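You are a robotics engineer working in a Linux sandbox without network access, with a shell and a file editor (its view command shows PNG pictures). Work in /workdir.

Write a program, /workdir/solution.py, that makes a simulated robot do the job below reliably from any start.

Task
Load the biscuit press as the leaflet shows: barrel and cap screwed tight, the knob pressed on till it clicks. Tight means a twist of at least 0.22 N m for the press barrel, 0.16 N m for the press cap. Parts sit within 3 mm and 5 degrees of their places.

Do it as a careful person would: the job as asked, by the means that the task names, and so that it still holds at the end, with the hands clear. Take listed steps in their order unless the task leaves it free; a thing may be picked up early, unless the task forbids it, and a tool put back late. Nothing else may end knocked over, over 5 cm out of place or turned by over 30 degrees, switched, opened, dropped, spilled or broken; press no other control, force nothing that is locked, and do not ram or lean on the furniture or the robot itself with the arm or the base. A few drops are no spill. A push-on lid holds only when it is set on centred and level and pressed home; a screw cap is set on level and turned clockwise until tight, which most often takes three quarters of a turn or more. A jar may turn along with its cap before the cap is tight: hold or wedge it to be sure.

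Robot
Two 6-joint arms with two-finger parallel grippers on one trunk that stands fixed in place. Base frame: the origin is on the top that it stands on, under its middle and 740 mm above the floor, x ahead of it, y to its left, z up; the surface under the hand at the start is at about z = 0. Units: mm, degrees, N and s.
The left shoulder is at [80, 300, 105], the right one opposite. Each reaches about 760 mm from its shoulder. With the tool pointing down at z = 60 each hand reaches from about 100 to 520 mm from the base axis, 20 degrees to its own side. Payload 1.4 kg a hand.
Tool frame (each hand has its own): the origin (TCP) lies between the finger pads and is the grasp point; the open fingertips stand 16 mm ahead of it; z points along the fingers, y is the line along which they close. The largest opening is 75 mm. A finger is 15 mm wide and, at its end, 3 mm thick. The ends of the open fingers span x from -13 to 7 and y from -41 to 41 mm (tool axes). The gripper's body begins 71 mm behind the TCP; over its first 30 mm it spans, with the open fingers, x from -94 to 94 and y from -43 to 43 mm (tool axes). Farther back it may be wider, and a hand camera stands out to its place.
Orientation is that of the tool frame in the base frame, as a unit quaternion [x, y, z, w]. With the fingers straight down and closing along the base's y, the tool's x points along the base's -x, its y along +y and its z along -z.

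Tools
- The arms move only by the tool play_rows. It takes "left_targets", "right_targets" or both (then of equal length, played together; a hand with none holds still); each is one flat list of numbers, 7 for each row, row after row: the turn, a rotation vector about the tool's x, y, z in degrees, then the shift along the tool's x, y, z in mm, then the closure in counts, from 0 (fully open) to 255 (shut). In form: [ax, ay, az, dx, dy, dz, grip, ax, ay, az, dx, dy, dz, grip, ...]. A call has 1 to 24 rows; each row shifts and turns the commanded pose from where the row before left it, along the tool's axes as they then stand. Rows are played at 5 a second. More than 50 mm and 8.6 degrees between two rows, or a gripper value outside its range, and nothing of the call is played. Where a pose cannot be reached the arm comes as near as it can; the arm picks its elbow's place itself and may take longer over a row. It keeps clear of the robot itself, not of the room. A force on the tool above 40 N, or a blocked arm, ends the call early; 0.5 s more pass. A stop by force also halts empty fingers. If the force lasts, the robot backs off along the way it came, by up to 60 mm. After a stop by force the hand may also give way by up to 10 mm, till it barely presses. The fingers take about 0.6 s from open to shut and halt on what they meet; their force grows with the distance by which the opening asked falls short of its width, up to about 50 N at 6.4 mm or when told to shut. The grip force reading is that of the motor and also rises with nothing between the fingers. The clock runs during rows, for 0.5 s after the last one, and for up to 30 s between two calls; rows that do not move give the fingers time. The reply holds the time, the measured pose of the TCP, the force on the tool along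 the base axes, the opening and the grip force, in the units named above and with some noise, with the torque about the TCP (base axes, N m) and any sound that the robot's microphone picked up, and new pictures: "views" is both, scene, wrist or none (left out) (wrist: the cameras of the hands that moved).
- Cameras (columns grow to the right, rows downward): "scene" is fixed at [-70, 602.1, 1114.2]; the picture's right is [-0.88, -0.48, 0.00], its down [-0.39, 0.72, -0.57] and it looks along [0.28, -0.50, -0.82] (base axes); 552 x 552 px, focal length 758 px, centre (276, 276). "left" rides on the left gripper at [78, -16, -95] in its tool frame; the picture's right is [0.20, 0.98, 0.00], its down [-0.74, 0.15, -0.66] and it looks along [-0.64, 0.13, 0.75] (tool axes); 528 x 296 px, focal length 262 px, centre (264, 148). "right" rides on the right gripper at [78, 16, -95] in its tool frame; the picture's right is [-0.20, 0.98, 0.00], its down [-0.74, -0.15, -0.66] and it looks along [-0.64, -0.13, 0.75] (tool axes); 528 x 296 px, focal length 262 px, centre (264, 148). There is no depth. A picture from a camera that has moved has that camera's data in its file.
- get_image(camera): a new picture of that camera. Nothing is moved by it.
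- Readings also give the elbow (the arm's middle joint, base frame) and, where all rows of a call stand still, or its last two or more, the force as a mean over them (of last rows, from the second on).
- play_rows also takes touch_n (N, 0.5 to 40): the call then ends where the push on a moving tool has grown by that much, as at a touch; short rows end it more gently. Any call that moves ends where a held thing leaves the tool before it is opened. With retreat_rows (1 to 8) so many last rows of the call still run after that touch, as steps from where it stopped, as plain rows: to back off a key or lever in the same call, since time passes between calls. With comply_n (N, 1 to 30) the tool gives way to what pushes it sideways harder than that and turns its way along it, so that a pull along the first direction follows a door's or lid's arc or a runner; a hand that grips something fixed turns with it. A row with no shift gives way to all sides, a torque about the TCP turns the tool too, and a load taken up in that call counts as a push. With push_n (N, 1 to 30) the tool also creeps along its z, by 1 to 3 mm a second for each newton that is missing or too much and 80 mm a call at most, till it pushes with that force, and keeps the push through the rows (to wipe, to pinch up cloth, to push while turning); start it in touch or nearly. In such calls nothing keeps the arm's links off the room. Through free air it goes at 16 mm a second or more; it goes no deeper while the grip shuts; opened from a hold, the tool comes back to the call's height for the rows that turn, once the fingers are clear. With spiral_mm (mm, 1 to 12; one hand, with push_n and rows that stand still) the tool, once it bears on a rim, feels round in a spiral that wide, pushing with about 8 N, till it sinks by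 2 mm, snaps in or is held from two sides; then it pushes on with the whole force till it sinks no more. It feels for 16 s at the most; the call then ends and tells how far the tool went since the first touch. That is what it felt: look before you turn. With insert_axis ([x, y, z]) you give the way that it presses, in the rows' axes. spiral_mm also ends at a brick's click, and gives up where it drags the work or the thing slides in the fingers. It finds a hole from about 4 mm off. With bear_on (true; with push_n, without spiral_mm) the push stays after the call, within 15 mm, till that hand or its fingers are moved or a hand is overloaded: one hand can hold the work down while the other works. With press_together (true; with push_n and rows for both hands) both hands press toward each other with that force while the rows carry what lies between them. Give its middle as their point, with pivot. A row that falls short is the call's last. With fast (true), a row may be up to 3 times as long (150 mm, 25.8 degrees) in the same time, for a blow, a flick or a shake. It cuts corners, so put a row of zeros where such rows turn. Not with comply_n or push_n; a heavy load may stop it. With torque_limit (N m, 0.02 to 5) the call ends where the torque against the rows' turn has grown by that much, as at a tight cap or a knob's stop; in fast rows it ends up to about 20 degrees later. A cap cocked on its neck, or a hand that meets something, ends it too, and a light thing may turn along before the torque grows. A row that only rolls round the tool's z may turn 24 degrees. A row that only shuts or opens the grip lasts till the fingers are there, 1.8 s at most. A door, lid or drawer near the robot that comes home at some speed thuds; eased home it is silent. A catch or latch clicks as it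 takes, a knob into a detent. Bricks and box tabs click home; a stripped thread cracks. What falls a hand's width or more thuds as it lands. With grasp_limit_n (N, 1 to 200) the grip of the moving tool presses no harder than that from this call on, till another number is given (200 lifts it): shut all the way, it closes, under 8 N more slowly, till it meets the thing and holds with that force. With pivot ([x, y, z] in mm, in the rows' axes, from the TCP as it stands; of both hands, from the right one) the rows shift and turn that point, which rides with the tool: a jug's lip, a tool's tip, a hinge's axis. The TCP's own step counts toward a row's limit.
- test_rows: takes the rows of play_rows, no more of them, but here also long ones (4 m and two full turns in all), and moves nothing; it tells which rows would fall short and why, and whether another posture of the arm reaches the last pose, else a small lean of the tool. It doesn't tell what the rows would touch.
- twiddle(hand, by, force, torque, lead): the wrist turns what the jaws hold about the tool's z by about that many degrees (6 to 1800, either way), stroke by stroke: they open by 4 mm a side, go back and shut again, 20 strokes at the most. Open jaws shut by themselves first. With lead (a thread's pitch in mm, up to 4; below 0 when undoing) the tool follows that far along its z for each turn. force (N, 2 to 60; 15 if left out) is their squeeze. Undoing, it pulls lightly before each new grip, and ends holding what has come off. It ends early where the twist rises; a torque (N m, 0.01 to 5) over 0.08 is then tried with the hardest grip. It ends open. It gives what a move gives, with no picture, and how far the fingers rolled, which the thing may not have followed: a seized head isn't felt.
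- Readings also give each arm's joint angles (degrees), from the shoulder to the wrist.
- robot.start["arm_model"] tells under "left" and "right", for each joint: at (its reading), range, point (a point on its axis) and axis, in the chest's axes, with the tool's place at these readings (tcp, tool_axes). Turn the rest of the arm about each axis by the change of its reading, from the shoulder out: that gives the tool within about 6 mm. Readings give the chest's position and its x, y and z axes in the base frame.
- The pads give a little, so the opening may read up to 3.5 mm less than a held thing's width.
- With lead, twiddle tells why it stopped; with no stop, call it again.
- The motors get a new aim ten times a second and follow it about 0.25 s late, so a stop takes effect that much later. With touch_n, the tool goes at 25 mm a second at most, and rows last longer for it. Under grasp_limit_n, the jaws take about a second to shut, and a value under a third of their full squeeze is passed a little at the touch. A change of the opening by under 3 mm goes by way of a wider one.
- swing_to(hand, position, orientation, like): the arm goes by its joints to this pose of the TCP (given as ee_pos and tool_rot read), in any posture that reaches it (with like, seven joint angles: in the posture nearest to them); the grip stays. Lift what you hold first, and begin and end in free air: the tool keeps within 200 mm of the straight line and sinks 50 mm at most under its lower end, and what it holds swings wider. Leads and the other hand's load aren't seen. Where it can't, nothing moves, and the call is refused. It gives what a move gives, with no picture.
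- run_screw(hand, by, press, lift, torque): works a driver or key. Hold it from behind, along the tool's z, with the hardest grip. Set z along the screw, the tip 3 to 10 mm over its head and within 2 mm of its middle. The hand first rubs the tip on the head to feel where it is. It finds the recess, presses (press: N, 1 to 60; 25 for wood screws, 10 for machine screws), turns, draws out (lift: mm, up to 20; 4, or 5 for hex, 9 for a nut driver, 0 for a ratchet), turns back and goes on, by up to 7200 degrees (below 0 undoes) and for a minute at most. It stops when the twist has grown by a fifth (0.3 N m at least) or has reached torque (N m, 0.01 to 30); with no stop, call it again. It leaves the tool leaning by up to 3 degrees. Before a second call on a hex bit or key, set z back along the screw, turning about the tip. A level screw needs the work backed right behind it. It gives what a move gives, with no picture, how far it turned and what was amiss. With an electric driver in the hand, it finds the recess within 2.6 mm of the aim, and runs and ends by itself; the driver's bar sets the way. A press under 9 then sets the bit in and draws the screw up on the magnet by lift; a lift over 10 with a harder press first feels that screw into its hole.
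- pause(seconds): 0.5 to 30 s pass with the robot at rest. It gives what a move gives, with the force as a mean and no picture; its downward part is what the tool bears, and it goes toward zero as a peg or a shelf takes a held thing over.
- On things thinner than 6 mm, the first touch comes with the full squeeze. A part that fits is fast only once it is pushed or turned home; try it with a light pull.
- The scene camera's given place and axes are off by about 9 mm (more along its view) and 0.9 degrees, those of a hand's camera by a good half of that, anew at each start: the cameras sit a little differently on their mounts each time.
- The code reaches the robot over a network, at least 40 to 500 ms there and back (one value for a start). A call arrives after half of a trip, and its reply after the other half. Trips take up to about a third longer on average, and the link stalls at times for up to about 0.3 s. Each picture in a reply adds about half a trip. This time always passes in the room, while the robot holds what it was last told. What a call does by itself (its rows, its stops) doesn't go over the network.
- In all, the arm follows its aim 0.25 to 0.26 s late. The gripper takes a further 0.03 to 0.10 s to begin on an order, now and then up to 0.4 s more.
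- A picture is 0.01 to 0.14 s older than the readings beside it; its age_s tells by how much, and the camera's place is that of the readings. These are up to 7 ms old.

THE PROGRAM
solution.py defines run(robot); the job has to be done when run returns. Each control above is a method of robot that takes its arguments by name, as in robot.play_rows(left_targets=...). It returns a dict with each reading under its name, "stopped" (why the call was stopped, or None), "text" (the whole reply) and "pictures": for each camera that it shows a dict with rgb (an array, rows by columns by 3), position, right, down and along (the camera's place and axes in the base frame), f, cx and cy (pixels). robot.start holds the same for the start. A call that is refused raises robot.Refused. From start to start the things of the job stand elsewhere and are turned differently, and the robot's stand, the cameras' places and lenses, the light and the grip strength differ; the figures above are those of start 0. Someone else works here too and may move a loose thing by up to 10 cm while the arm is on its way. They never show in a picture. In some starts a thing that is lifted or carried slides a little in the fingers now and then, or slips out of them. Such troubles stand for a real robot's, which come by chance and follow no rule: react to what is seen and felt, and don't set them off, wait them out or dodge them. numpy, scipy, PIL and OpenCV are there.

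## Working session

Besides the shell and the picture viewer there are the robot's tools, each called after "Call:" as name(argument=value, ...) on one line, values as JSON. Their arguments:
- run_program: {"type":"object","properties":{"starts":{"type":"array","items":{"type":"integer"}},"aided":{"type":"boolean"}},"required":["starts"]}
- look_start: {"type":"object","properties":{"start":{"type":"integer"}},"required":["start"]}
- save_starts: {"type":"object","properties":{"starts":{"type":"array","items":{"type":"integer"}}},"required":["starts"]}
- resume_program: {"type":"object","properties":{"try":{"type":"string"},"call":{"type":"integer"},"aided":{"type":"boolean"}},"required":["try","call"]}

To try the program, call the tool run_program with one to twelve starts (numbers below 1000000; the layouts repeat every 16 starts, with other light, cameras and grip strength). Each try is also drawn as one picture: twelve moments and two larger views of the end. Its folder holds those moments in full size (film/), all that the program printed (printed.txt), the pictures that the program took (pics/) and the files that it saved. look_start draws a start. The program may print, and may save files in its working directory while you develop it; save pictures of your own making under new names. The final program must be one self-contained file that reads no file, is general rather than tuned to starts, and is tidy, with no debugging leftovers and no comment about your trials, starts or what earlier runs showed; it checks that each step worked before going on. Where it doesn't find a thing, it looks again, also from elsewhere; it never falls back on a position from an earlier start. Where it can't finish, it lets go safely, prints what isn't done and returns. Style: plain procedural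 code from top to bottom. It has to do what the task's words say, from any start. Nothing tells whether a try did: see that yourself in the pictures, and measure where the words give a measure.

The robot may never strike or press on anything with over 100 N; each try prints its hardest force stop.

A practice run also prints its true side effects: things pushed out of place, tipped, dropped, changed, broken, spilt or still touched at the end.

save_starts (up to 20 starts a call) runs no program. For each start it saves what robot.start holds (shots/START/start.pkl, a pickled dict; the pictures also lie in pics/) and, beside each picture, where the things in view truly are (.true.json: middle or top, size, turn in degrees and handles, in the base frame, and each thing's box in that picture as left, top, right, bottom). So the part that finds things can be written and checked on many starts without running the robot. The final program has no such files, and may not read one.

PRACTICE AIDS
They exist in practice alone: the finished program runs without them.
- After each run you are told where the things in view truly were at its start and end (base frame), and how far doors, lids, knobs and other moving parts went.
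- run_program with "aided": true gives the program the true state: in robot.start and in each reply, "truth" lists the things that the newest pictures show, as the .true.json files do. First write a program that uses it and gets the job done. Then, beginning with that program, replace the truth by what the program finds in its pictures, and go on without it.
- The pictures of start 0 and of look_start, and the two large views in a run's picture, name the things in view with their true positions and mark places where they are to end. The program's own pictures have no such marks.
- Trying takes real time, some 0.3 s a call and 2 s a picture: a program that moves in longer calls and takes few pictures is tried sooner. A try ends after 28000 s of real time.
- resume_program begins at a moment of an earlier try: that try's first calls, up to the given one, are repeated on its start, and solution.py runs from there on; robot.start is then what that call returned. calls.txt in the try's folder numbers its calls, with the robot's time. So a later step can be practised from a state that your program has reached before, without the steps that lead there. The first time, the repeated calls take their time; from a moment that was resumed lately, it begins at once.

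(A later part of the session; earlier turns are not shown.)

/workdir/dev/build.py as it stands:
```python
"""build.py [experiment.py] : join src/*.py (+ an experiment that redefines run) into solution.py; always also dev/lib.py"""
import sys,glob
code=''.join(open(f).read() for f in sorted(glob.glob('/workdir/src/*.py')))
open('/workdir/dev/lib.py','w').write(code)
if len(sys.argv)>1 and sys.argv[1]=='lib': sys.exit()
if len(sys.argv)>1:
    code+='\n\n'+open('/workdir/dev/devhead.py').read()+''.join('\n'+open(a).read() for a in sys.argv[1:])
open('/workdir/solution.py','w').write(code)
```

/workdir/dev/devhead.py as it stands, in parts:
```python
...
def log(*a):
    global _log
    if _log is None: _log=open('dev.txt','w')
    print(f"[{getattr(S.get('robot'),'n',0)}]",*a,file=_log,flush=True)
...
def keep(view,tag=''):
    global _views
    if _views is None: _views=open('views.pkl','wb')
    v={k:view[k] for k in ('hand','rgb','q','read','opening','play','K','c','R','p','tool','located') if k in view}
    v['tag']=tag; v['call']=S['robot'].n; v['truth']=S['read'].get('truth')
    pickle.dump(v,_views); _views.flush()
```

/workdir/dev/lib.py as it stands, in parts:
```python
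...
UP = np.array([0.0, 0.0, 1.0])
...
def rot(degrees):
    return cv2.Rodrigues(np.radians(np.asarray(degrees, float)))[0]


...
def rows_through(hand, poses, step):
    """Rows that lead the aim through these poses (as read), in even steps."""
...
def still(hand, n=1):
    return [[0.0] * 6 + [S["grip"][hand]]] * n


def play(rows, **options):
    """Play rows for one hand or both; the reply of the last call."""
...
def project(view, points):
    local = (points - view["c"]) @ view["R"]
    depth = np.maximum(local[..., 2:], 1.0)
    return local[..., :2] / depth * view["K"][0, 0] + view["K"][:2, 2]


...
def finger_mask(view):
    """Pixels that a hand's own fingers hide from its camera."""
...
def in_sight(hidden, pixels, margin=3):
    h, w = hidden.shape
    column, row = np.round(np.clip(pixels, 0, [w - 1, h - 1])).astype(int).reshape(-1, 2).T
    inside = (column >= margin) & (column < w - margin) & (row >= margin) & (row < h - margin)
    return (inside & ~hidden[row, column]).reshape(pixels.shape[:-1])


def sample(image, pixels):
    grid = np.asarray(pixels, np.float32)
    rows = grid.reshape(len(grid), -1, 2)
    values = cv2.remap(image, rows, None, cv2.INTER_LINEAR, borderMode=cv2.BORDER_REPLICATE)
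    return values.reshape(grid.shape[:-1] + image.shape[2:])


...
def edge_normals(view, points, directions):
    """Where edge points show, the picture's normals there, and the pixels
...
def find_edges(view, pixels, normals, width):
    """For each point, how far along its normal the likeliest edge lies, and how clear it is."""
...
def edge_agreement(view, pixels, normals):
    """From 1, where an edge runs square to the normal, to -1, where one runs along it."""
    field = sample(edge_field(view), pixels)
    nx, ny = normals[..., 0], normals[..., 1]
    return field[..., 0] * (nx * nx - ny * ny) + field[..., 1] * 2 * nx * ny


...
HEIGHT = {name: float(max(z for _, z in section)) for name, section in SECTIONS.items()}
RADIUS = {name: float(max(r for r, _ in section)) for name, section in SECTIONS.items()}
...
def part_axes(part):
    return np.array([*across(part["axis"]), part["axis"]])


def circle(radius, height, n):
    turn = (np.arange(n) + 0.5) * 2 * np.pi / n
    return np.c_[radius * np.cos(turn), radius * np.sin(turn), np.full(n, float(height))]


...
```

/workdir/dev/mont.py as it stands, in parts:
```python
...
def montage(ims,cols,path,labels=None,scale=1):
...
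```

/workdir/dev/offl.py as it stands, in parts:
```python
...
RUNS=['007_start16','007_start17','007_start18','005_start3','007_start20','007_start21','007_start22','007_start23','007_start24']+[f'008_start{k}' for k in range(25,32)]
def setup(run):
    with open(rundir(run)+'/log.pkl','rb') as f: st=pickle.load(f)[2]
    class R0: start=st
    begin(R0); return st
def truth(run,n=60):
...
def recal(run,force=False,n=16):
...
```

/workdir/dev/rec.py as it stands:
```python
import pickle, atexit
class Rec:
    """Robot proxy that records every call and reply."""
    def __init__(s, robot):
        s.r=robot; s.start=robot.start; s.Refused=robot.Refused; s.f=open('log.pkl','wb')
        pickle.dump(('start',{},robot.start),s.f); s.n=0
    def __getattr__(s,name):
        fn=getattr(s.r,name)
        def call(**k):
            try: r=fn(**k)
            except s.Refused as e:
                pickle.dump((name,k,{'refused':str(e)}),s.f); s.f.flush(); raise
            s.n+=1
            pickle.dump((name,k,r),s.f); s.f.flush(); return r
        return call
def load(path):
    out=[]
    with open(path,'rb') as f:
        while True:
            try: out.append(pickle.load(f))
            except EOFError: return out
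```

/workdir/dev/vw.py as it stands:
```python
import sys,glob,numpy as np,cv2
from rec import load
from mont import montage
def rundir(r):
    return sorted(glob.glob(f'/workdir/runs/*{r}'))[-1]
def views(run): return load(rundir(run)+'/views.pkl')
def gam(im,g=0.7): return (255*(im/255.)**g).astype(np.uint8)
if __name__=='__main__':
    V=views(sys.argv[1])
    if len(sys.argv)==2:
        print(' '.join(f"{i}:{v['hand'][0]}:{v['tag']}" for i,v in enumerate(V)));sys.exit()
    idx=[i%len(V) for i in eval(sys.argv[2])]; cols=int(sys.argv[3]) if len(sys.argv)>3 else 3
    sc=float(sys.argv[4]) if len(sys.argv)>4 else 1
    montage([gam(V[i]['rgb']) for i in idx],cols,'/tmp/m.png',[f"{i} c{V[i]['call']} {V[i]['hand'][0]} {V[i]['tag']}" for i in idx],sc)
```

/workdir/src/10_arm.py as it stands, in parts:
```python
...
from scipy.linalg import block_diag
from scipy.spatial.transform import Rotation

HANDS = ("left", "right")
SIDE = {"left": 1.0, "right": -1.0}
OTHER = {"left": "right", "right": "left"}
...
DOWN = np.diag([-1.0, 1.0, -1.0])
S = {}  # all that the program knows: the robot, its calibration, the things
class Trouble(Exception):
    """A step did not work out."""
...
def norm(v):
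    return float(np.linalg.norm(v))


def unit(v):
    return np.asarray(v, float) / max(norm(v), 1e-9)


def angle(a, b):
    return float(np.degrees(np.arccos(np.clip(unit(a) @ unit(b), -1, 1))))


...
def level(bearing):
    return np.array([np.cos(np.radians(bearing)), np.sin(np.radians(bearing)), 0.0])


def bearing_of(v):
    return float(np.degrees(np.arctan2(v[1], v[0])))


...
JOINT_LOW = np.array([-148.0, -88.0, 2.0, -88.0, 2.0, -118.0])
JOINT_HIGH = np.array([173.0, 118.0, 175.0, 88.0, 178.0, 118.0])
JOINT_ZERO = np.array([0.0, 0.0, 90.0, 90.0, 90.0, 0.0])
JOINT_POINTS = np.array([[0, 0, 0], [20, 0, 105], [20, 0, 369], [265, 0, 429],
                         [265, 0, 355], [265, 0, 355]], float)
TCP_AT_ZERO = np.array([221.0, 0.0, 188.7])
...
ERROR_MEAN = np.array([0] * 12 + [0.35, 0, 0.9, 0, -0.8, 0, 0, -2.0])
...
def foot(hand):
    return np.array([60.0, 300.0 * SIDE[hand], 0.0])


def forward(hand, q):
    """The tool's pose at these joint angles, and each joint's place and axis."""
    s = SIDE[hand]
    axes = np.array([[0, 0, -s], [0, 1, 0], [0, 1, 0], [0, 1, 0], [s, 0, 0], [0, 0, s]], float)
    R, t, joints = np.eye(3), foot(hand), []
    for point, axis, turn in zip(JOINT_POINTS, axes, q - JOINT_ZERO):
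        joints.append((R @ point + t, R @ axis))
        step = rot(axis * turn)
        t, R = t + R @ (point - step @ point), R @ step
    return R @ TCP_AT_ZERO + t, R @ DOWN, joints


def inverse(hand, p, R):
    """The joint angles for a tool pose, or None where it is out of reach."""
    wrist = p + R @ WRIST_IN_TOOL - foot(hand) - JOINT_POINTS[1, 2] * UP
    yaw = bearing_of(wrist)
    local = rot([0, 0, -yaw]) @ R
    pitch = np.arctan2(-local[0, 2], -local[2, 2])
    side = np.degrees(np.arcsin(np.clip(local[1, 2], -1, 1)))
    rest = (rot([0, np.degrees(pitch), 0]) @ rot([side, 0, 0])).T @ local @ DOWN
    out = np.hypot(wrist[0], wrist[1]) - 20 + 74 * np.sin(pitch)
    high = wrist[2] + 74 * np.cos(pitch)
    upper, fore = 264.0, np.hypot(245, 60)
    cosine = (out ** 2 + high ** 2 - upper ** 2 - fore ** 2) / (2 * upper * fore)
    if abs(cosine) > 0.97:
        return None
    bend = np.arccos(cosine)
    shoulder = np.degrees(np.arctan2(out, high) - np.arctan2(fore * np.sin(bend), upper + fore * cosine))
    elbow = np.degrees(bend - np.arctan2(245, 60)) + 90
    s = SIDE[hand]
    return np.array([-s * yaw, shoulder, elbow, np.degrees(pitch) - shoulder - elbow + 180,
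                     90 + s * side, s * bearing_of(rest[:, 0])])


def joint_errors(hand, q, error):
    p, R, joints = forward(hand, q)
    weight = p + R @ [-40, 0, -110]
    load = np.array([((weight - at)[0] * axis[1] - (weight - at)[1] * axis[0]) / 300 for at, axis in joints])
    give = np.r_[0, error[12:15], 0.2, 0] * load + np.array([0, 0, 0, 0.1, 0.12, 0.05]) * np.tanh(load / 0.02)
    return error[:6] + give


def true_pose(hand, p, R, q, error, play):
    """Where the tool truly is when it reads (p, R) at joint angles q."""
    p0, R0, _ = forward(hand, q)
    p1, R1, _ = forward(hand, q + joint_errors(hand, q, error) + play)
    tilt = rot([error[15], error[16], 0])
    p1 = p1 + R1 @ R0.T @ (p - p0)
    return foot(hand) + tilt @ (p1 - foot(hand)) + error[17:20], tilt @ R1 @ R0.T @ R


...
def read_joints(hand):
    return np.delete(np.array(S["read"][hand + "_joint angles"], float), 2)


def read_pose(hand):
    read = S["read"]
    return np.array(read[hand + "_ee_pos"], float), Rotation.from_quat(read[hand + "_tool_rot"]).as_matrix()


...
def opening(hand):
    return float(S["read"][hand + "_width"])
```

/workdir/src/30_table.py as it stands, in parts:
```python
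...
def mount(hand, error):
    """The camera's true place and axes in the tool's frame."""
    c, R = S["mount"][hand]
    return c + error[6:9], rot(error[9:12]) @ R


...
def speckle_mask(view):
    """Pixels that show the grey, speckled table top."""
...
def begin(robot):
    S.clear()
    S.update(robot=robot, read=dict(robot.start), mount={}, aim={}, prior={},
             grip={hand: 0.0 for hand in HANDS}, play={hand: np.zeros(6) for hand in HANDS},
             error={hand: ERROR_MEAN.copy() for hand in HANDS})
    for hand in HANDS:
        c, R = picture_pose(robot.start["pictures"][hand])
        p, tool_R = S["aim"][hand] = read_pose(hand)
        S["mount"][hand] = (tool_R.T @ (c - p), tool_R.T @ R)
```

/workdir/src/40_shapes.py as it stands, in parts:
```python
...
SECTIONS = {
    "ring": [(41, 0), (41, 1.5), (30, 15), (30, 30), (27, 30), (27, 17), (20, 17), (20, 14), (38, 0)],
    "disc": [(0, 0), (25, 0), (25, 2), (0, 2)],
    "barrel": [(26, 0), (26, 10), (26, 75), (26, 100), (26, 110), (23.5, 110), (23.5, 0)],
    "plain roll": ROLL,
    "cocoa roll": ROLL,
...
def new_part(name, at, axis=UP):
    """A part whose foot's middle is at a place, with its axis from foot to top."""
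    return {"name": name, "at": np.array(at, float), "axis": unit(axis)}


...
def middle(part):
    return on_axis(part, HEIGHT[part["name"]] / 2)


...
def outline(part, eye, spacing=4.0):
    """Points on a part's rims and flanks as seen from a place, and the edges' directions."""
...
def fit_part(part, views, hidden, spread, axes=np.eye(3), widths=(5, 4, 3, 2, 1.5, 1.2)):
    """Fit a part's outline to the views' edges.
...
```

```bash
cd /workdir; cat >> src/40_shapes.py <<'E'


def search_part(part, views, hidden, shifts):
    """The shift, of those given, with which a part's outline agrees best with the views."""
    total, count = np.zeros(len(shifts)), np.zeros(len(shifts))
    for view, mask in zip(views, hidden):
        points, directions = outline(part, view["c"], 8.0)
        pixels = project(view, points + shifts[:, None])
        shown = in_sight(mask, pixels)
        total += (edge_agreement(view, pixels, edge_normals(view, points, directions)[1]) * shown).sum(1)
        count += shown.sum(1)
    agreement = total / (count + 20)
    return dict(part, at=part["at"] + shifts[np.argmax(agreement)], fit=float(agreement.max()))


def level_shifts(reach, step):
    x, y = np.mgrid[-reach:reach + 0.1:step, -reach:reach + 0.1:step].reshape(2, -1)
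    return np.c_[x, y, 0 * x][np.hypot(x, y) <= reach + 0.1]
E
cd dev; python3 build.py lib; cat > t2.py <<'E'
from offl import *
NM={'plain':'plain roll','cocoa':'cocoa roll'}
FITS={}
for run in RUNS:
    V=recal(run);T=truth(run);A=[];B=[];N=[];FITS[run]={}
    for k,t in T.items():
        n=NM.get(k,k)
        if n not in SECTIONS or t['tilt']: continue
        p=new_part(n,[*t['centre'][:2],t['foot_top_z'][0]])
        vs=[v for v in V if norm(v['c']-middle(p))<430 and in_sight(finger_mask(v),project(v,middle(p)[None]))[0]]
        if len(vs)<2: continue
        hid=[finger_mask(v) for v in vs]
        f=search_part(p,vs,hid,level_shifts(24,2))
        f=fit_part(f,vs,hid,[10,10,10,3,3,3],widths=(3,2,2,1.5,1.2))
        A.append(middle(p));B.append(middle(f));N.append(f"{k[:4]}{len(vs)} {f['fit']:.2f}");FITS[run][n]=f
    A=np.array(A);B=np.array(B);a=A[:,0]+1j*A[:,1];b=B[:,0]+1j*B[:,1]
    M=np.c_[a-a.mean(),np.ones(len(a))];x=np.linalg.lstsq(M,b,rcond=None)[0];r=b-M@x
    print(run[4:],f"sc{abs(x[0]):.3f} rot{np.degrees(np.angle(x[0])):.1f} sh{(x[1]-a.mean()):.0f}",' '.join(sorted(f"{n}({abs(e):.1f},{z:.1f})" for n,e,z in zip(N,r,(B-A)[:,2]))))
pickle.dump(FITS,open('cache/fits.pkl','wb'))
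E
time python3 t2.py
```

```text
start16 sc1.001 rot1.0 sh4+5j barr5 0.29(0.3,0.6) coco5 0.50(0.7,-0.7) disc3 0.55(0.8,-1.3) knob4 0.36(1.0,0.6) plai5 0.50(0.3,0.3) plun4 0.31(0.5,1.6) ring4 0.43(0.5,0.3)
start17 sc0.997 rot1.3 sh-2+2j barr2 0.40(0.4,-0.1) cap4 0.55(0.5,-0.0) coco4 0.55(0.2,0.1) disc5 0.64(0.6,-1.1) knob2 0.27(0.4,-0.0) plai5 0.55(0.3,-0.4) plun4 0.43(0.1,1.4) ring4 0.52(0.5,-0.2)
start18 sc1.002 rot1.9 sh-18+3j barr5 0.36(0.6,0.4) cap2 0.51(0.1,-0.2) coco2 0.47(1.3,-1.7) disc4 0.64(0.9,0.1) knob4 0.49(0.3,0.2) plun4 0.45(0.2,1.2) ring3 0.54(0.5,-0.1)
start3 sc0.999 rot0.9 sh-8+2j barr4 0.26(0.2,0.9) cap5 0.59(0.1,-0.5) coco2 0.42(1.7,-2.9) disc4 0.59(1.1,-0.9) knob4 0.27(0.4,0.2) plai3 0.50(0.3,-0.0) plun5 0.41(0.1,1.0) ring5 0.48(0.5,0.1)
start20 sc1.001 rot2.0 sh-5+11j barr5 0.26(0.6,0.9) cap3 0.40(0.5,-1.0) coco4 0.43(1.3,-0.4) disc4 0.57(0.2,-1.0) knob5 0.34(0.8,0.5) plun4 0.35(0.3,0.7) ring5 0.44(0.5,0.1)
start21 sc1.001 rot-0.1 sh10+1j barr2 0.34(0.6,0.3) disc5 0.66(0.3,-0.8) knob4 0.51(0.7,-0.2) plai4 0.56(0.3,0.5) plun5 0.41(0.2,1.6) ring5 0.51(0.2,-0.1)
start22 sc1.001 rot2.1 sh-6+8j barr4 0.36(0.2,0.0) cap4 0.50(0.1,-0.4) coco6 0.50(0.8,-0.7) disc5 0.63(0.3,-0.7) plai2 0.66(0.3,0.9) plun3 0.45(0.3,1.7) ring4 0.52(0.4,-0.1)
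start23 sc1.003 rot0.4 sh-6+4j cap4 0.49(0.5,0.0) coco5 0.55(0.2,0.0) disc4 0.65(0.1,-0.8) knob4 0.50(0.6,0.2) plun4 0.42(0.2,1.0) ring4 0.56(0.1,0.1)
start24 sc0.999 rot-0.4 sh2+0j coco3 0.46(0.9,-0.7) disc5 0.66(0.3,-0.7) plai4 0.46(0.4,-0.4) plun4 0.40(0.4,1.4) ring5 0.53(0.4,0.0)
start25 sc1.004 rot2.0 sh0+11j barr5 0.35(0.4,0.6) coco4 0.46(0.8,-0.5) disc4 0.64(0.6,-0.9) plai4 0.61(0.6,0.2) plun5 0.39(0.2,0.6) ring4 0.47(0.5,0.2)
start26 sc1.000 rot-1.6 sh10-8j cap2 0.36(0.4,-1.9) coco3 0.50(0.3,-0.8) disc3 0.60(0.3,-0.8) knob3 0.45(0.2,0.1) plai5 0.65(0.7,0.6) plun5 0.40(0.3,1.0) ring4 0.53(0.6,-0.2)
start27 sc1.001 rot2.0 sh-5+9j barr4 0.29(1.0,0.7) cap4 0.50(0.3,-0.0) coco4 0.43(0.5,-0.4) disc5 0.58(0.8,-1.0) knob4 0.35(0.3,1.1) plai7 0.44(0.5,1.4) plun3 0.43(0.7,1.9) ring3 0.43(1.8,2.8)
start28 sc0.999 rot1.2 sh5+5j barr3 0.29(0.3,0.0) coco4 0.48(0.2,-0.4) disc5 0.59(0.3,-1.4) knob5 0.31(0.2,1.0) plun3 0.40(0.1,1.2) ring3 0.48(0.4,-0.0)
start29 sc1.000 rot-1.2 sh2-4j barr4 0.29(0.3,0.1) cap4 0.49(0.7,0.0) disc5 0.63(0.5,-1.0) knob5 0.51(0.3,-0.6) plai4 0.53(0.1,0.2) plun4 0.32(0.6,0.3) ring3 0.55(0.5,-0.5)
start30 sc0.998 rot1.5 sh15+7j barr4 0.33(0.1,0.6) coco3 0.48(0.1,-0.4) disc4 0.60(0.1,-0.8) plai4 0.61(0.0,0.6) plun2 0.42(0.5,1.2) ring3 0.50(0.4,-0.1)
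start31 sc1.001 rot1.8 sh-17+7j barr3 0.23(1.5,1.5) cap3 0.53(1.3,-0.1) coco3 0.47(1.0,-0.1) disc5 0.65(3.0,-0.1) plai6 0.16(4.2,-0.1) plun5 0.32(1.2,1.4) ring3 0.52(1.4,0.3)
real	0m10.792s
user	0m10.746s
sys	0m0.281s
```

```bash
cd /workdir/dev; cat > t3.py <<'E'
from offl import *
FITS=pickle.load(open('cache/fits.pkl','rb'))
D={}
def surf(p,v):
    n=p['name'];H=HEIGHT[n];R=RADIUS[n]
    if n=='plunger': P=circle(14,8,10)
    elif n=='ring': P=np.r_[circle(35,8,12),circle(28.5,28,12)]
    elif n=='disc': P=circle(18,2,12)
    elif n=='barrel': P=np.r_[circle(10,30,5),circle(10,55,5),circle(10,90,5)]
    else: P=np.r_[circle(R*.6,H*.8,8),circle(R*.6,H*.4,8)]
    return p['at']+P@part_axes(p)
for run in RUNS:
    V=recal(run);T=truth(run)
    A=np.array([T[k.split()[0]]['centre'][:2] for k in FITS[run]])@[1,1j];B=np.array([middle(p)[:2] for p in FITS[run].values()])@[1,1j]
    x=np.linalg.lstsq(np.c_[A,np.ones(len(A))],B,rcond=None)[0]
    for v in V:
        L=np.log(cv2.GaussianBlur(v['rgb'].astype(np.float32),(0,0),1.2)+10);m=speckle_mask(v)[1]>0
        if m.sum()<3000: continue
        L=L-np.median(L[m],0); fm=finger_mask(v)
        D.setdefault('granite',[]).append(L[m][::400])
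        items=[(n,surf(p,v)) for n,p in FITS[run].items()]
        for k in ('DB','PB'):
            c=np.array(T[k]['centre'][:2])@[1,1j]*x[0]+x[1]; g=np.mgrid[-40:41:20,-80:81:20].reshape(2,-1).T@[1,1j]*np.exp(1j*np.radians(T[k]['yaw']))*x[0]+c
            items.append(('wood',np.c_[g.real,g.imag,np.full(len(g),T[k]['size'][2])]))
        for n,P in items:
            if norm(P.mean(0)-v['c'])>430: continue
            uv=project(v,P);ok=in_sight(fm,uv)
            if ok.sum()>3: D.setdefault(n,[]).append(sample(L,uv[ok][None])[0])
ims=[]
for n,d in D.items():
    d=np.concatenate(d);a=d[:,0]-d[:,1];b=d[:,1]-d[:,2];l=d.mean(1)
    print(n,len(d),*[np.percentile(z,[5,25,50,75,95]).round(2) for z in (a,b,l)])
    im=np.full((300,380,3),255,np.uint8)
    for k in np.arange(-.2,1.4,.2): cv2.line(im,(int(60+k*220),0),(int(60+k*220),300),(220,220,220));cv2.line(im,(0,int(240-k*220)),(400,int(240-k*220)),(220,220,220))
    for p,q,r in zip(a,b,l): cv2.circle(im,(int(60+p*220),int(240-q*220)),1,(int(np.clip(r*200,0,255)),0,int(np.clip(255-r*200,0,255))),-1)
    ims.append(im)
montage(ims,4,'/tmp/m.png',list(D))
E
python3 t3.py
```

```text
granite 53431 [-0.03 -0.01  0.    0.01  0.04] [-0.02 -0.01 -0.    0.01  0.05] [-0.58 -0.18  0.    0.16  0.48]
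plain roll 857 [0.01 0.04 0.06 0.1  0.16] [0.22 0.27 0.33 0.4  0.46] [0.35 0.82 0.95 1.03 1.11]
wood 6012 [0.08 0.13 0.17 0.21 0.27] [0.25 0.34 0.38 0.42 0.85] [0.33 0.6  0.72 0.82 0.99]
plunger 573 [-0.04 -0.03 -0.02 -0.01  0.02] [-0.02  0.    0.02  0.03  0.05] [0.73 0.92 1.04 1.12 1.23]
knob 738 [0.33 1.14 1.24 1.35 1.55] [-0.08 -0.06 -0.04 -0.03 -0.01] [-0.4   0.02  0.1   0.24  0.81]
ring 1422 [-0.08 -0.05 -0.03 -0.02  0.01] [-0.09 -0.06 -0.03 -0.01  0.02] [0.27 0.53 0.7  0.86 1.14]
disc 781 [0.09 0.17 0.22 0.26 0.3 ] [0.86 0.98 1.03 1.07 1.2 ] [0.1  0.31 0.43 0.55 0.8 ]
cocoa roll 814 [0.28 0.34 0.38 0.43 0.59] [0.11 0.17 0.2  0.24 0.37] [-1.21 -0.29 -0.11  0.01  0.22]
barrel 708 [-0.07 -0.05 -0.04 -0.01  0.2 ] [-0.04 -0.02 -0.01  0.01  0.04] [0.32 0.62 0.8  1.02 1.21]
cap 561 [1.01 1.17 1.23 1.34 1.47] [-0.07 -0.06 -0.04 -0.03 -0.02] [-0.18 -0.01  0.07  0.17  0.36]
```

View /tmp/m.png

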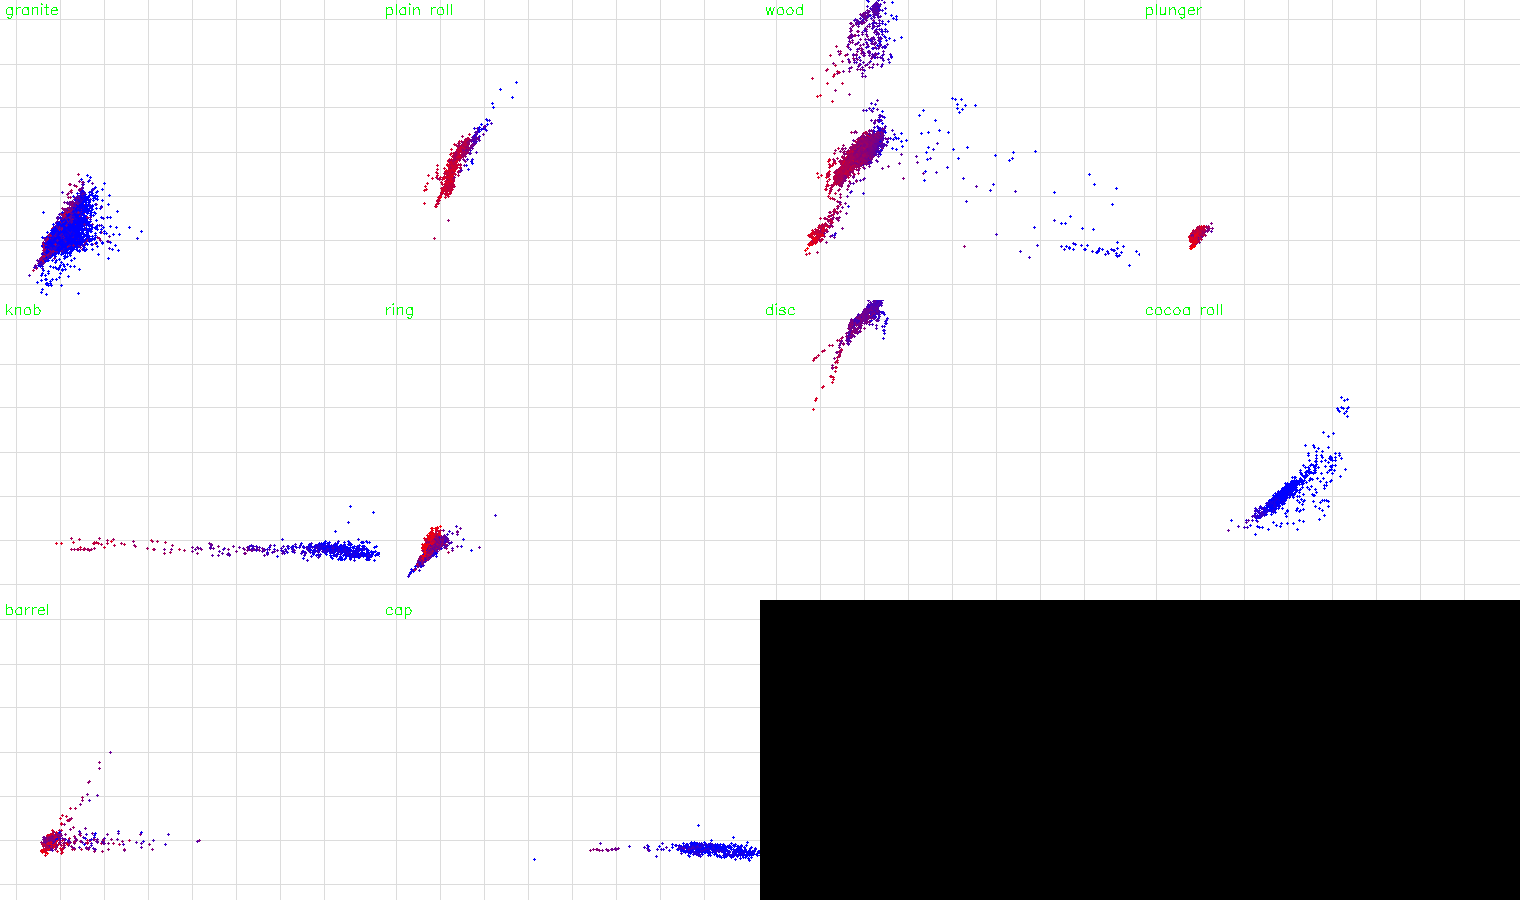

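```bash
cd /workdir; cat > src/40_shapes.py <<'E'


# ------------------------------------------------------ the things' shapes

# Each part is round. Its section is a polygon of (radius, height) corners.
ROLL = [(0, 0), (20, 0), (21, 1.5), (21, 28.5), (20, 30), (0, 30)]
SECTIONS = {
    "ring": [(41, 0), (41, 1.5), (30, 15), (30, 30), (27, 30), (27, 17), (20, 17), (20, 14), (38, 0)],
    "disc": [(0, 0), (25, 0), (25, 2), (0, 2)],
    "barrel": [(26, 0), (26, 10), (26, 75), (26, 100), (26, 110), (23.5, 110), (23.5, 0)],
    "plain roll": ROLL,
    "cocoa roll": ROLL,
    "plunger": [(0, 0), (22, 0), (22, 8), (6, 8), (6, 103), (4.5, 105), (0, 105)],
    "cap": [(27, 0), (30, 0), (30, 19), (10, 19), (10, 24), (6.5, 24), (6.5, 16), (27, 16)],
    "knob": [(6.3, 0), (11, 0), (11, 10), (15, 10), (19, 14), (19, 22), (15, 26), (0, 26), (0, 12), (6.3, 12)],
}
SLABS = {"dough board": (220.0, 130.0, 30.0), "parts board": (220.0, 130.0, 18.0), "leaflet": (300.0, 420.0, 60.0)}
HEIGHT = {name: float(max(z for _, z in section)) for name, section in SECTIONS.items()}
HEIGHT.update({name: size[2] for name, size in SLABS.items()})
RADIUS = {name: float(max(r for r, _ in section)) for name, section in SECTIONS.items()}


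def new_thing(name, at, R=np.eye(3)):
    """A thing by the middle of its foot and its axes, of which z leads to its top."""
    return {"name": name, "at": np.array(at, float), "R": R}


def axis_of(thing):
    return thing["R"][:, 2]


def on_axis(thing, height):
    return thing["at"] + height * axis_of(thing)


def middle(thing):
    return on_axis(thing, HEIGHT[thing["name"]] / 2)


def shifted(thing, by):
    return dict(thing, at=thing["at"] + by)


def circle(radius, height, n):
    turn = (np.arange(n) + 0.5) * 2 * np.pi / n
    return np.c_[radius * np.cos(turn), radius * np.sin(turn), np.full(n, float(height))]


def corner_points(thing, n=16):
    name = thing["name"]
    if name in SLABS:
        points = np.array([(x, y, z) for z in (1, 0) for x, y in ((.5, .5), (-.5, .5), (-.5, -.5), (.5, -.5))])
        return thing["at"] + (points * SLABS[name]) @ thing["R"].T
    return thing["at"] + np.concatenate([circle(r, z, n) for r, z in SECTIONS[name] if r > 0]) @ thing["R"].T


@cache
def solid(name):
    """A part's section as a grid of quarter millimetres, a little thinned."""
    grid = np.zeros((480, 200), np.uint8)
    cv2.fillPoly(grid, [np.round(4 * np.array(SECTIONS[name]) + [0, 4]).astype(np.int32)], 1)
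    return cv2.erode(grid, np.ones((3, 3), np.uint8)) > 0


def inside(name, local):
    column = np.minimum(4 * np.hypot(local[..., 0], local[..., 1]) + 0.5, 199).astype(int)
    return solid(name)[np.clip(4 * local[..., 2] + 4.5, 0, 479).astype(int), column]


def straight_edge(start, run, spacing):
    n = int(norm(run) / spacing) + 1
    return start + (np.arange(n)[:, None] + 0.5) / n * run, np.tile(unit(run), (n, 1))


def outline(thing, eye, spacing=4.0):
    """Points on a thing's edges as seen from a place, and the edges' directions."""
    name = thing["name"]
    if name in SLABS:
        top = corner_points(thing)[:4]
        edges = [straight_edge(a, b - a, 2 * spacing) for a, b in zip(top, np.roll(top, 1, 0))]
        return tuple(np.concatenate(e) for e in zip(*edges))
    section, eye, edges = SECTIONS[name], (eye - thing["at"]) @ thing["R"], []
    for (r0, z0), (r1, z1) in zip(section, section[1:] + section[:1]):
        if r0 > 0:
            rim = circle(r0, z0, int(6.3 * r0 / spacing) + 3)
            edges.append((rim, rim[:, [1, 0, 2]] * [-1 / r0, 1 / r0, 0]))
        if abs(z1 - z0) > 3 and r0 > 0:
            cosine = (r0 - (r1 - r0) * (z0 - eye[2]) / (z1 - z0)) / (np.hypot(eye[0], eye[1]) + 1e-6)
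            for side in (1, -1) if abs(cosine) < 1 else ():
                out = level(bearing_of(eye) + side * np.degrees(np.arccos(cosine)))
                edges.append(straight_edge(r0 * out + z0 * UP, (r1 - r0) * out + (z1 - z0) * UP, spacing))
    points, directions = (np.concatenate(e) for e in zip(*edges))
    if name != "barrel":
        way = (eye - points) / np.linalg.norm(eye - points, axis=1, keepdims=True)
        shown = ~inside(name, points[:, None] + way[:, None] * np.arange(1, 70, 1.5)[:, None]).any(1)
        points, directions = points[shown], directions[shown]
    return thing["at"] + points @ thing["R"].T, directions @ thing["R"].T


def fit_thing(thing, views, hidden, spread, axes=np.eye(3), widths=(4, 3, 2, 2, 1.5, 1.2)):
    """Fit a thing's outline to the views' edges, leaving out the hidden pixels.

    spread tells how far its middle may shift along the given axes and turn about
    them. The result tells in "fit" how well its outline is borne out.
    """
    start, moved, fitted = middle(thing), np.zeros(6), dict(thing)
    frame = block_diag(axes, axes)
    prior = frame @ np.diag(np.asarray(spread, float) ** -2) @ frame.T
    for width in widths:
        H, g, support = prior.copy(), -prior @ moved, [np.zeros(20)]
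        for view, mask in zip(views, hidden):
            points, directions = outline(fitted, view["c"])
            pixels, normals, slopes = edge_normals(view, points, directions)
            shown = in_sight(mask, pixels)
            if shown.sum() < 8:
                continue
            miss, clear = find_edges(view, pixels[shown], normals[shown], width)
            J = np.c_[slopes[shown], np.radians(np.cross(points[shown] - middle(fitted), slopes[shown]))]
            near = clear / (1 + (2 * miss / width) ** 2)
            H += (J.T * near) @ J / width ** 2
            g += J.T @ (near * miss) / width ** 2
            support.append(near)
        moved += np.linalg.solve(H, g)
        R = rot(moved[3:]) @ thing["R"]
        fitted.update(R=R, at=start + moved[:3] - HEIGHT[thing["name"]] / 2 * R[:, 2])
    return dict(fitted, fit=float(np.concatenate(support).mean()))


def search_thing(thing, views, hidden, shifts):
    """The thing shifted, by one of the given shifts, to where its outline agrees best with the views."""
    total, count = np.zeros(len(shifts)), np.zeros(len(shifts))
    for view, mask in zip(views, hidden):
        points, directions = outline(thing, view["c"], 8.0)
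        pixels = project(view, points + shifts[:, None])
        shown = in_sight(mask, pixels)
        total += (edge_agreement(view, pixels, edge_normals(view, points, directions)[1]) * shown).sum(1)
        count += shown.sum(1)
    agreement = total / (count + 20)
    return dict(shifted(thing, shifts[np.argmax(agreement)]), fit=float(agreement.max()))


def level_shifts(reach, step):
    x, y = np.mgrid[-reach:reach + 0.1:step, -reach:reach + 0.1:step].reshape(2, -1)
    return np.c_[x, y, 0 * x][np.hypot(x, y) <= reach + 0.1]
E
cd dev; python3 build.py lib; cat >> offl.py <<'E'
def draw(v,things,g=0.7,sc=1,col=(0,255,0)):
    im=cv2.resize(gam(v['rgb'],g),None,fx=sc,fy=sc,interpolation=cv2.INTER_CUBIC)
    for t in things:
        P=outline(t,v['c'])[0];P=P[(P-v['c'])@v['R'][:,2]>20]
        for u in project(v,P): cv2.circle(im,tuple(np.round((u+.5)*sc-.5).astype(int).tolist()),0 if sc<2 else 1,col,-1)
    return im
def rigid(run):
    """complex a,b : mine = a*truth+b"""
    F=pickle.load(open('/workdir/dev/cache/fits.pkl','rb'))[run];T=truth(run)
    A=np.array([T[k.split()[0]]['centre'][:2] for k in F])@[1,1j];B=np.array([p['at'][:2] for p in F.values()])@[1,1j]
    return np.linalg.lstsq(np.c_[A,np.ones(len(A))],B,rcond=None)[0]
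E
cat > t4.py <<'E'
from offl import *
ims=[]
for run in RUNS[1:9]:
    V=recal(run);T=truth(run);a,b=rigid(run)
    c=np.array(T['L']['centre'][:2])@[1,1j]*a+b;yaw=T['L']['yaw']+90+np.degrees(np.angle(a))
    best=None
    for tilt in range(54,76,3):
        R=rot([0,0,yaw])@rot([0,-tilt,0]);f=np.array([c.real,c.imag,0])-96*level(yaw)
        t=new_thing('leaflet',f+R@[150,0,-60],R);hid=[finger_mask(v) for v in V]
        t=search_thing(t,V,hid,level_shifts(8,2))
        if best is None or t['fit']>best['fit']: best=t
    t=fit_thing(best,V,hid,[20]*3+[5]*3);P=corner_points(t)[:4]
    print(run,np.degrees(np.arccos(t['R'][2,2])).round(1),t['fit'],(P[1]+P[2])/2-f,(P[0]+P[3])/2-f)
    if run==RUNS[2]: ims=[draw(V[i],[t]) for i in (0,1,4,5,11,12)]
montage(ims,3,'/tmp/m.png')
E
python3 t4.py
```

```text
007_start17 60.3 0.7078985534410135 [-1.64 -0.04  2.08] [146.95   3.16 262.68]
007_start18 60.5 0.6985871568595576 [0.9  1.47 0.94] [148.54  -0.05 262.09]
005_start3 60.2 0.5940235403962508 [0.72 0.69 0.93] [149.99  -1.49 261.15]
007_start20 59.8 0.5845659625263253 [ 0.07 -0.47  0.49] [150.77   7.56 259.77]
007_start21 60.0 0.7017012012268297 [ 1.06  2.01 -0.07] [151.21   1.27 259.65]
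007_start22 60.5 0.7635316055176704 [0.14 0.51 1.02] [147.68   5.98 262.18]
007_start23 59.7 0.5876925408428104 [-0.62  1.78  0.99] [150.92   2.21 259.9 ]
007_start24 59.7 0.6711952908557758 [-1.81  0.86  2.06] [149.45  -0.83 261.13]
```

View /tmp/m.png

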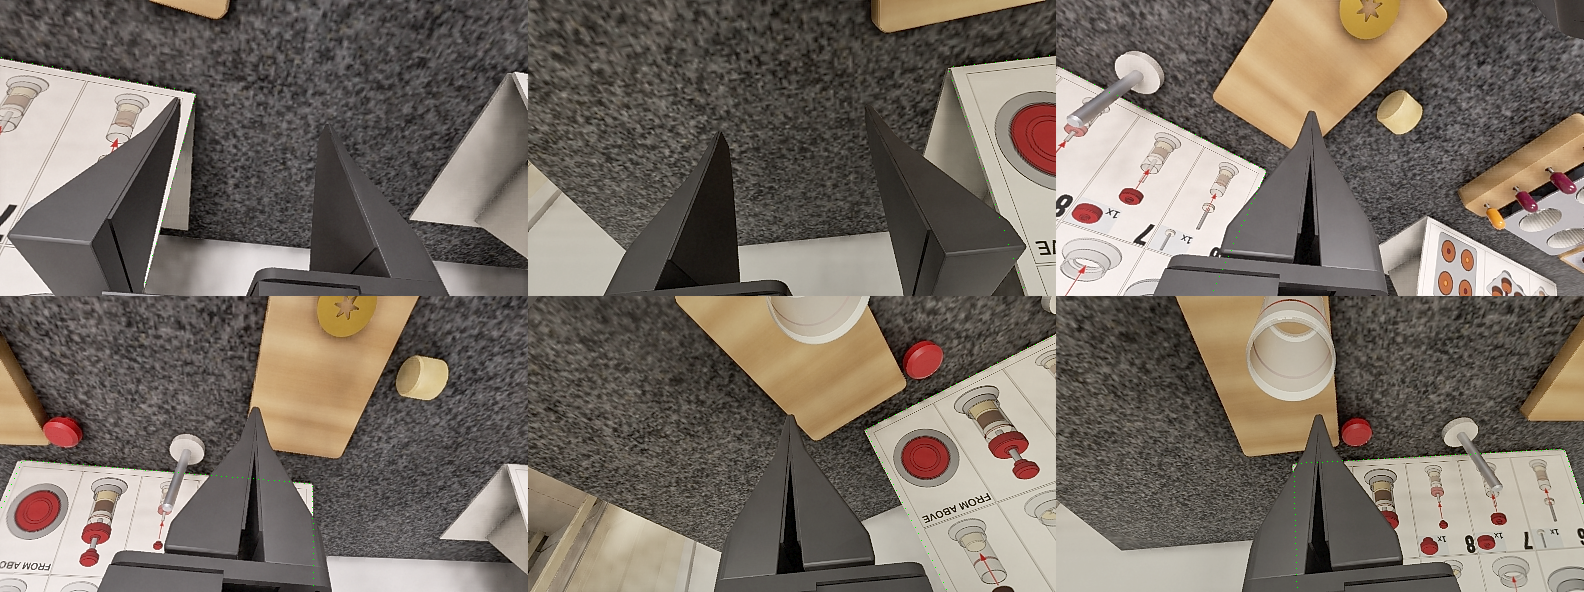

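```bash
cd /workdir; python3 - <<'E'
s=open('/workdir/src/10_arm.py').read()
a=s.index('def forward(');b=s.index('def inverse(')
s=s[:a]+'''def forward(hand, q):
    """The tool's pose at these joint angles (one set or many), and each joint's place and axis."""
    s, turns = SIDE[hand], np.radians(q - JOINT_ZERO)[..., None, None]
    axes = np.array([[0, 0, -s], [0, 1, 0], [0, 1, 0], [0, 1, 0], [s, 0, 0], [0, 0, s]], float)
    R, t, joints = np.eye(3) + 0 * turns[..., 0, :, :], foot(hand), []
    for k, (point, axis) in enumerate(zip(JOINT_POINTS, axes)):
        (x, y, z), turn, place = axis, turns[..., k, :, :], R @ point + t
        skew = np.array([[0, -z, y], [z, 0, -x], [-y, x, 0]])
        joints.append((place, R @ axis))
        R = R @ (np.eye(3) + np.sin(turn) * skew + (1 - np.cos(turn)) * (skew @ skew))
        t = place - R @ point
    return R @ TCP_AT_ZERO + t, R @ DOWN, joints


'''+s[b:]
a=s.index('def joint_errors(');b=s.index('def true_pose(')
s=s[:a]+'''def joint_errors(hand, q, error):
    p, R, joints = forward(hand, q)
    weight = p + R @ [-40, 0, -110]
    levers = [(weight - at)[..., 0] * axis[..., 1] - (weight - at)[..., 1] * axis[..., 0] for at, axis in joints]
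    load = np.stack(levers, -1) / 300
    give = np.r_[0, error[12:15], 0.2, 0] * load + np.array([0, 0, 0, 0.1, 0.12, 0.05]) * np.tanh(load / 0.02)
    return error[:6] + give


'''+s[b:]
open('/workdir/src/10_arm.py','w').write(s)
E
cat > src/50_room.py <<'E'


# ------------------------------------------------- keeping clear of things

# What a part takes up, as cylinders of (radius, from height, to height).
BULK = {name: [(RADIUS[name], 0, HEIGHT[name])] for name in SECTIONS}
BULK.update(ring=[(41, 0, 4), (37, 4, 9), (33, 9, 14), (30, 14, 30)], plunger=[(22, 0, 8), (6, 8, 105)],
            cap=[(30, 0, 19), (10, 19, 24)], knob=[(11, 0, 11), (19, 11, 26)])
TRUNK = [(0, 0, 56, 45), (0, 0, 40, 800)]  # upright cylinders of (x, y, radius, height)
WORK_AREA = np.array([[30.0, -560.0], [600.0, 440.0]])
BEYOND_HEIGHT = 120.0  # the hands keep this high over what lies beyond the work area


def hand_balls(hand, width):
    """The hand as balls of (x, y, z, radius) in the tool's frame."""
    balls = []
    for z in (16, 8, 0, -10, -20, -32, -44, -55, -66):
        back, thick = max(-7 - 1.2 * (16 - z), -92), min(2.5 + 0.31 * (16 - z), 24)
        balls += [(x, s * (width / 2 + y), z, 0) for x in np.linspace(7, back, int((7 - back) / 14) + 1)
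                  for y in (0, thick) for s in (1, -1)]
    balls += [(x, y, -81, 11) for x in np.linspace(-85, -3, 6) for y in np.linspace(-36, 36, 5)]
    balls += [(x, -SIDE[hand] * x / 5, z, r) for x, z, r in ((20, -115, 14), (40, -112, 12), (60, -108, 12), (86, -103, 21))]
    return np.array(balls + [(-44, 0, z, 36) for z in (-115, -140, -166)], float)


def held_balls(part):
    rims = [circle(r, z, 12) for r, low, high in BULK[part["name"]]
            for z in np.linspace(low, high, int((high - low) / 16) + 2)]
    points = part["at"] + np.concatenate(rims) @ part["R"].T
    return np.c_[points, np.zeros(len(points))]


def arm_balls(hand, q, balls):
    """Places and radii of the hand's balls and the arm's, for each set of joint readings."""
    error = S["error"][hand]
    p, R, joints = forward(hand, q + joint_errors(hand, q, error))
    shoulder, elbow, wrist = (joints[k][0] for k in (1, 2, 3))
    links = [shoulder + (elbow - shoulder) * k for k in (0.5, 0.75, 1)]
    links += [elbow + (wrist - elbow) * k for k in (0.2, 0.4, 0.6, 0.8, 1)]
    points = np.concatenate([p[:, None] + balls[:, :3] @ R.transpose(0, 2, 1), np.stack(links, 1)], 1)
    points = (points - foot(hand)) @ rot([error[15], error[16], 0]).T + foot(hand) + error[17:20]
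    return points, np.r_[balls[:, 3], 42, 42, 55, 60, 50, 45, 42, 45]


def cylinder_distance(local, radius, low, high):
    out = np.hypot(local[..., 0], local[..., 1]) - radius
    over = np.abs(local[..., 2] - (low + high) / 2) - (high - low) / 2
    return np.hypot(np.maximum(out, 0), np.maximum(over, 0)) + np.minimum(np.maximum(out, over), 0)


def thing_distance(thing, points):
    local = (points - thing["at"]) @ thing["R"]
    if thing["name"] in SLABS:
        size = np.array(SLABS[thing["name"]])
        out = np.abs(local - size[2] / 2 * UP) - size / 2
        return np.linalg.norm(np.maximum(out, 0), axis=-1) + np.minimum(out.max(-1), 0)
    return np.min([cylinder_distance(local, *c) for c in BULK[thing["name"]]], 0)


def robot_distance(points):
    """How far points are from the robot's trunk and the arms' feet."""
    posts = TRUNK + [(*foot(hand)[:2], 48, 150) for hand in HANDS]
    return np.min([cylinder_distance(points - [x, y, 0], r, 0, h) for x, y, r, h in posts], 0)


def body_balls(hand, width=None, held=None):
    """Balls of the hand and of a part in it, as they are now unless given."""
    if width is None:
        width, held = opening(hand), S["held"][hand]
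    balls = hand_balls(hand, width)
    return balls if held is None else np.r_[balls, held_balls(held)]


def standing(*but):
    """The known things that no hand holds."""
    held = [part["name"] for part in S["held"].values() if part]
    return [thing for name, thing in S["things"].items() if name not in held and name not in but]


def clearance(hand, q, balls, things, floor=0.0, other=True):
    """For each set of joint readings, how far the arm keeps from the table, the things and the robot."""
    points, radii = arm_balls(hand, np.atleast_2d(q), balls)
    beyond = np.maximum(WORK_AREA[0] - points[..., :2], points[..., :2] - WORK_AREA[1]).max(-1)
    gaps = [points[..., 2] - floor, np.maximum(points[..., 2] - BEYOND_HEIGHT, -beyond),
            robot_distance(points) + np.where(np.arange(len(radii)) < len(balls), -8, 30)]
    gap = (np.min(gaps + [thing_distance(thing, points) for thing in things], 0) - radii).min(1)
    if other:
        theirs, sizes = arm_balls(OTHER[hand], read_joints(OTHER[hand])[None], body_balls(OTHER[hand]))
        theirs, sizes = np.r_[theirs[0, :-8:4], theirs[0, -12:]], np.r_[sizes[:-8:4], sizes[-12:]]
        apart = cdist(points.reshape(-1, 3), theirs) - sizes
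        gap = np.minimum(gap, (apart.min(1).reshape(len(points), -1) - radii).min(1) - 25)
    return gap


def joint_steps(q0, q1, degrees):
    n = int(np.ceil(max(np.abs(q1 - q0).max(), 1e-6) / degrees))
    return q0 + (q1 - q0) * (np.arange(n)[:, None] + 1) / n


def find_way(hand, goal, margin=22.0):
    """Corners, in joint readings, of a way to the goal that keeps clear of everything."""
    start, balls, things = read_joints(hand), body_balls(hand), standing()
    ends = np.array([start, goal])
    end_gaps, end_places = clearance(hand, ends, balls, things), forward(hand, ends)[0]

    def free(q0, q1):
        q = joint_steps(q0, q1, 2.0)
        need = np.minimum(margin, (end_gaps - 1 + 0.25 * cdist(forward(hand, q)[0], end_places)).min(1))
        return all((clearance(hand, q[k::4], balls, things) >= need[k::4]).all() for k in range(min(4, len(q))))

    def length(*way):
        return sum(norm((b - a) * [1.5, 1.5, 1.5, 1, 1, 0.5]) for a, b in zip(way, way[1:]))

    if free(start, goal):
        return [goal]
    chance = np.random.default_rng(0)
    for spread in (15, 30, 50):
        vias = start + (goal - start) * chance.uniform(0, 1, (160, 1)) + chance.normal(0, spread, (160, 6))
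        vias = np.clip(vias, JOINT_LOW + 4, JOINT_HIGH - 4)
        vias = sorted(vias[clearance(hand, vias, balls, things) > margin + 10], key=lambda q: length(start, q, goal))
        firsts, lasts = [], []
        for via in vias[:40]:
            first, last = free(start, via), free(via, goal)
            if first and last:
                return [via, goal]
            firsts, lasts = firsts + [via] * first, lasts + [via] * last
        pairs = sorted(((a, b) for a in firsts for b in lasts), key=lambda pair: length(start, *pair, goal))
        for a, b in pairs[:30]:
            if free(a, b):
                return [a, b, goal]
    return None


def joint_rows(hand, way, degrees=4.5):
    """Rows that lead the arm from where it is through corners in joint readings."""
    rows, q0 = [], read_joints(hand)
    for q1 in way:
        p, R, _ = forward(hand, joint_steps(q0, q1, degrees))
        rows, q0 = rows + rows_through(hand, zip(p, R), 40.0) + still(hand), q1
    return rows


def travel(hand, goal):
    """Take the arm through free air to these joint readings."""
    way = find_way(hand, goal)
    if way is None:
        raise Trouble("the %s arm has no free way" % hand)
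    reply = play({hand: joint_rows(hand, way)})
    if reply["stopped"] or norm(read_pose(hand)[0] - forward(hand, goal)[0]) > 20:
        raise Trouble("the %s arm was held up on its way" % hand)
E
sed -i 's/^from scipy.spatial.transform/from scipy.spatial.distance import cdist\nfrom scipy.spatial.transform/' src/10_arm.py
sed -i 's/mount={}, aim={}, prior={},/mount={}, aim={}, prior={}, things={}, held=dict.fromkeys(HANDS),/' src/30_table.py
cd dev; python3 build.py lib; cat > cover.py <<'E'
from offl import *
import sys
setup(RUNS[0])
for h in HANDS:S['error'][h]=ERROR_MEAN*0
rng=np.random.default_rng(int(sys.argv[1]))
Q=np.round(rng.uniform([-50,-40,10,-80,50,-112],[80,70,130,80,130,112],(60000,6)))
B=hand_balls('left',0);keep=[]
for k in range(0,len(Q),2000):
    P,r=arm_balls('left',Q[k:k+2000],B)
    ok=((P[...,2]-r).min(1)>175)&((P[...,1]-r).min(1)>45)&((P[...,1]+r).max(1)<520)&((P[...,0]+r).max(1)<470)&((robot_distance(P)[:,:len(B)]-r[:len(B)]).min(1)>70)&(P[:,:len(B),0].min(1)>100)
    keep.append(Q[k:k+2000][ok])
Q=np.concatenate(keep);print(len(Q))
X,Y=np.meshgrid(np.arange(70,520,20),np.arange(-460,461,20),indexing='ij')
valid=~((X<130)&(abs(abs(Y)-300)<70))*np.where((Y>400),0.3,1)
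K=np.array([[261.5,0,263.5],[0,261.5,147.5],[0,0,1]])
def vis(h,q):
    p,R,_=forward(h,q);c,Rm=mount(h,ERROR_MEAN*0);v=dict(c=p+R@c,R=R@Rm,K=K)
    if v['R'][2,2]>-0.55 or v['c'][2]>440: return None
    out=[]
    for zs in ((0,45),(0,120)):
        ok=1
        for z in zs:
            P=np.stack([X,Y,X*0+z],-1);uv=project(v,P)
            ok=ok*((uv[...,0]>28)&(uv[...,0]<500)&(uv[...,1]>26)&(uv[...,1]<262)&~(abs(uv[...,0]-264)<(uv[...,1]-80)*0.6))
        d=np.linalg.norm(P*[1,1,0]-v['c'],axis=-1)
        out.append(ok*np.clip((560-d)/200,0,1)*np.clip((v['c'][2]/d-0.4)/0.3,0,1))
    return np.array(out,np.float32)
C=[];QQ=[]
for q in Q:
    l=vis('left',q)
    if l is None: continue
    C.append(l+l[:,:,::-1]);QQ.append(q)
C=np.array(C);QQ=np.array(QQ);print(len(C))
sel=[];n=int(sys.argv[2])
def val(t): return ((valid*(1-np.exp(-t/1.3))).sum((-1,-2))/valid.sum())@[.7,.3]
for it in range(n*4):
    if len(sel)==n: sel.pop(0)
    t=C[sel].sum(0);s=val(t+C)
    for k in sel: s-=0.01*np.exp(-(((QQ-QQ[k])/[25,30,30,40,25,60])**2).sum(1))
    sel.append(int(np.argmax(s)))
t=C[sel].sum(0);print(val(t))
for k in sorted(sel,key=lambda k:QQ[k][5]):
    p,R,_=forward('left',QQ[k]);c,Rm=mount('left',ERROR_MEAN*0);print(QQ[k],p.round(),(p+R@c).round(),(R@Rm)[:,2])
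for row,ok in zip(t[0,::-2,::-1],valid[::-2,::-1]): print(''.join(str(min(9,int(a+.5))) if o else ' ' for a,o in zip(row,ok)))
E
time python3 cover.py 0 7
```

```text
6871
166
0.742734639509494
[  -9.  -20.   95.   80.  100. -109.] [307. 410. 272.] [262. 464. 373.] [ 0.36 -0.46 -0.81]
[  75.  -22.  114.   76.  127. -101.] [245. 128. 226.] [244. 155. 347.] [-0.01 -0.23 -0.97]
[ 43. -16. 111.  75. 125. -84.] [313. 243. 214.] [286. 279. 329.] [ 0.21 -0.31 -0.93]
[ 14. -24. 111.  74.  53. 100.] [241. 116. 251.] [229. 117. 374.] [ 0.09  0.01 -1.  ]
[ 14. -24. 111.  74.  53. 100.] [241. 116. 251.] [229. 117. 374.] [ 0.09  0.01 -1.  ]
[-23. -14.  93.  74.  93. 105.] [354. 388. 256.] [375. 315. 353.] [-0.19  0.6  -0.78]
[ -2. -29. 116.  71.  74. 106.] [291. 222. 207.] [285. 180. 323.] [ 0.04  0.35 -0.93]
01111111123222222222222222222222222232111111110
01111111123322222222223332222222222332111111110
11111111133332233333333333333333223333111111111
12232211222333222223334443332222233322211223221
13333333322211233333335553333333211222333333331
12222233343332221222335553322212223334333222221
12222334443444323211115551111232344434443322221
12222334434444433213334343331233444443443322221
12222223344444444333323332333344444444332222221
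11111111244445543322223332222334554444211111111
01111       55432222223332222223455       11110
00000       22122222113331122222122       00000
real	0m6.375s
user	0m5.872s
sys	0m0.516s
```

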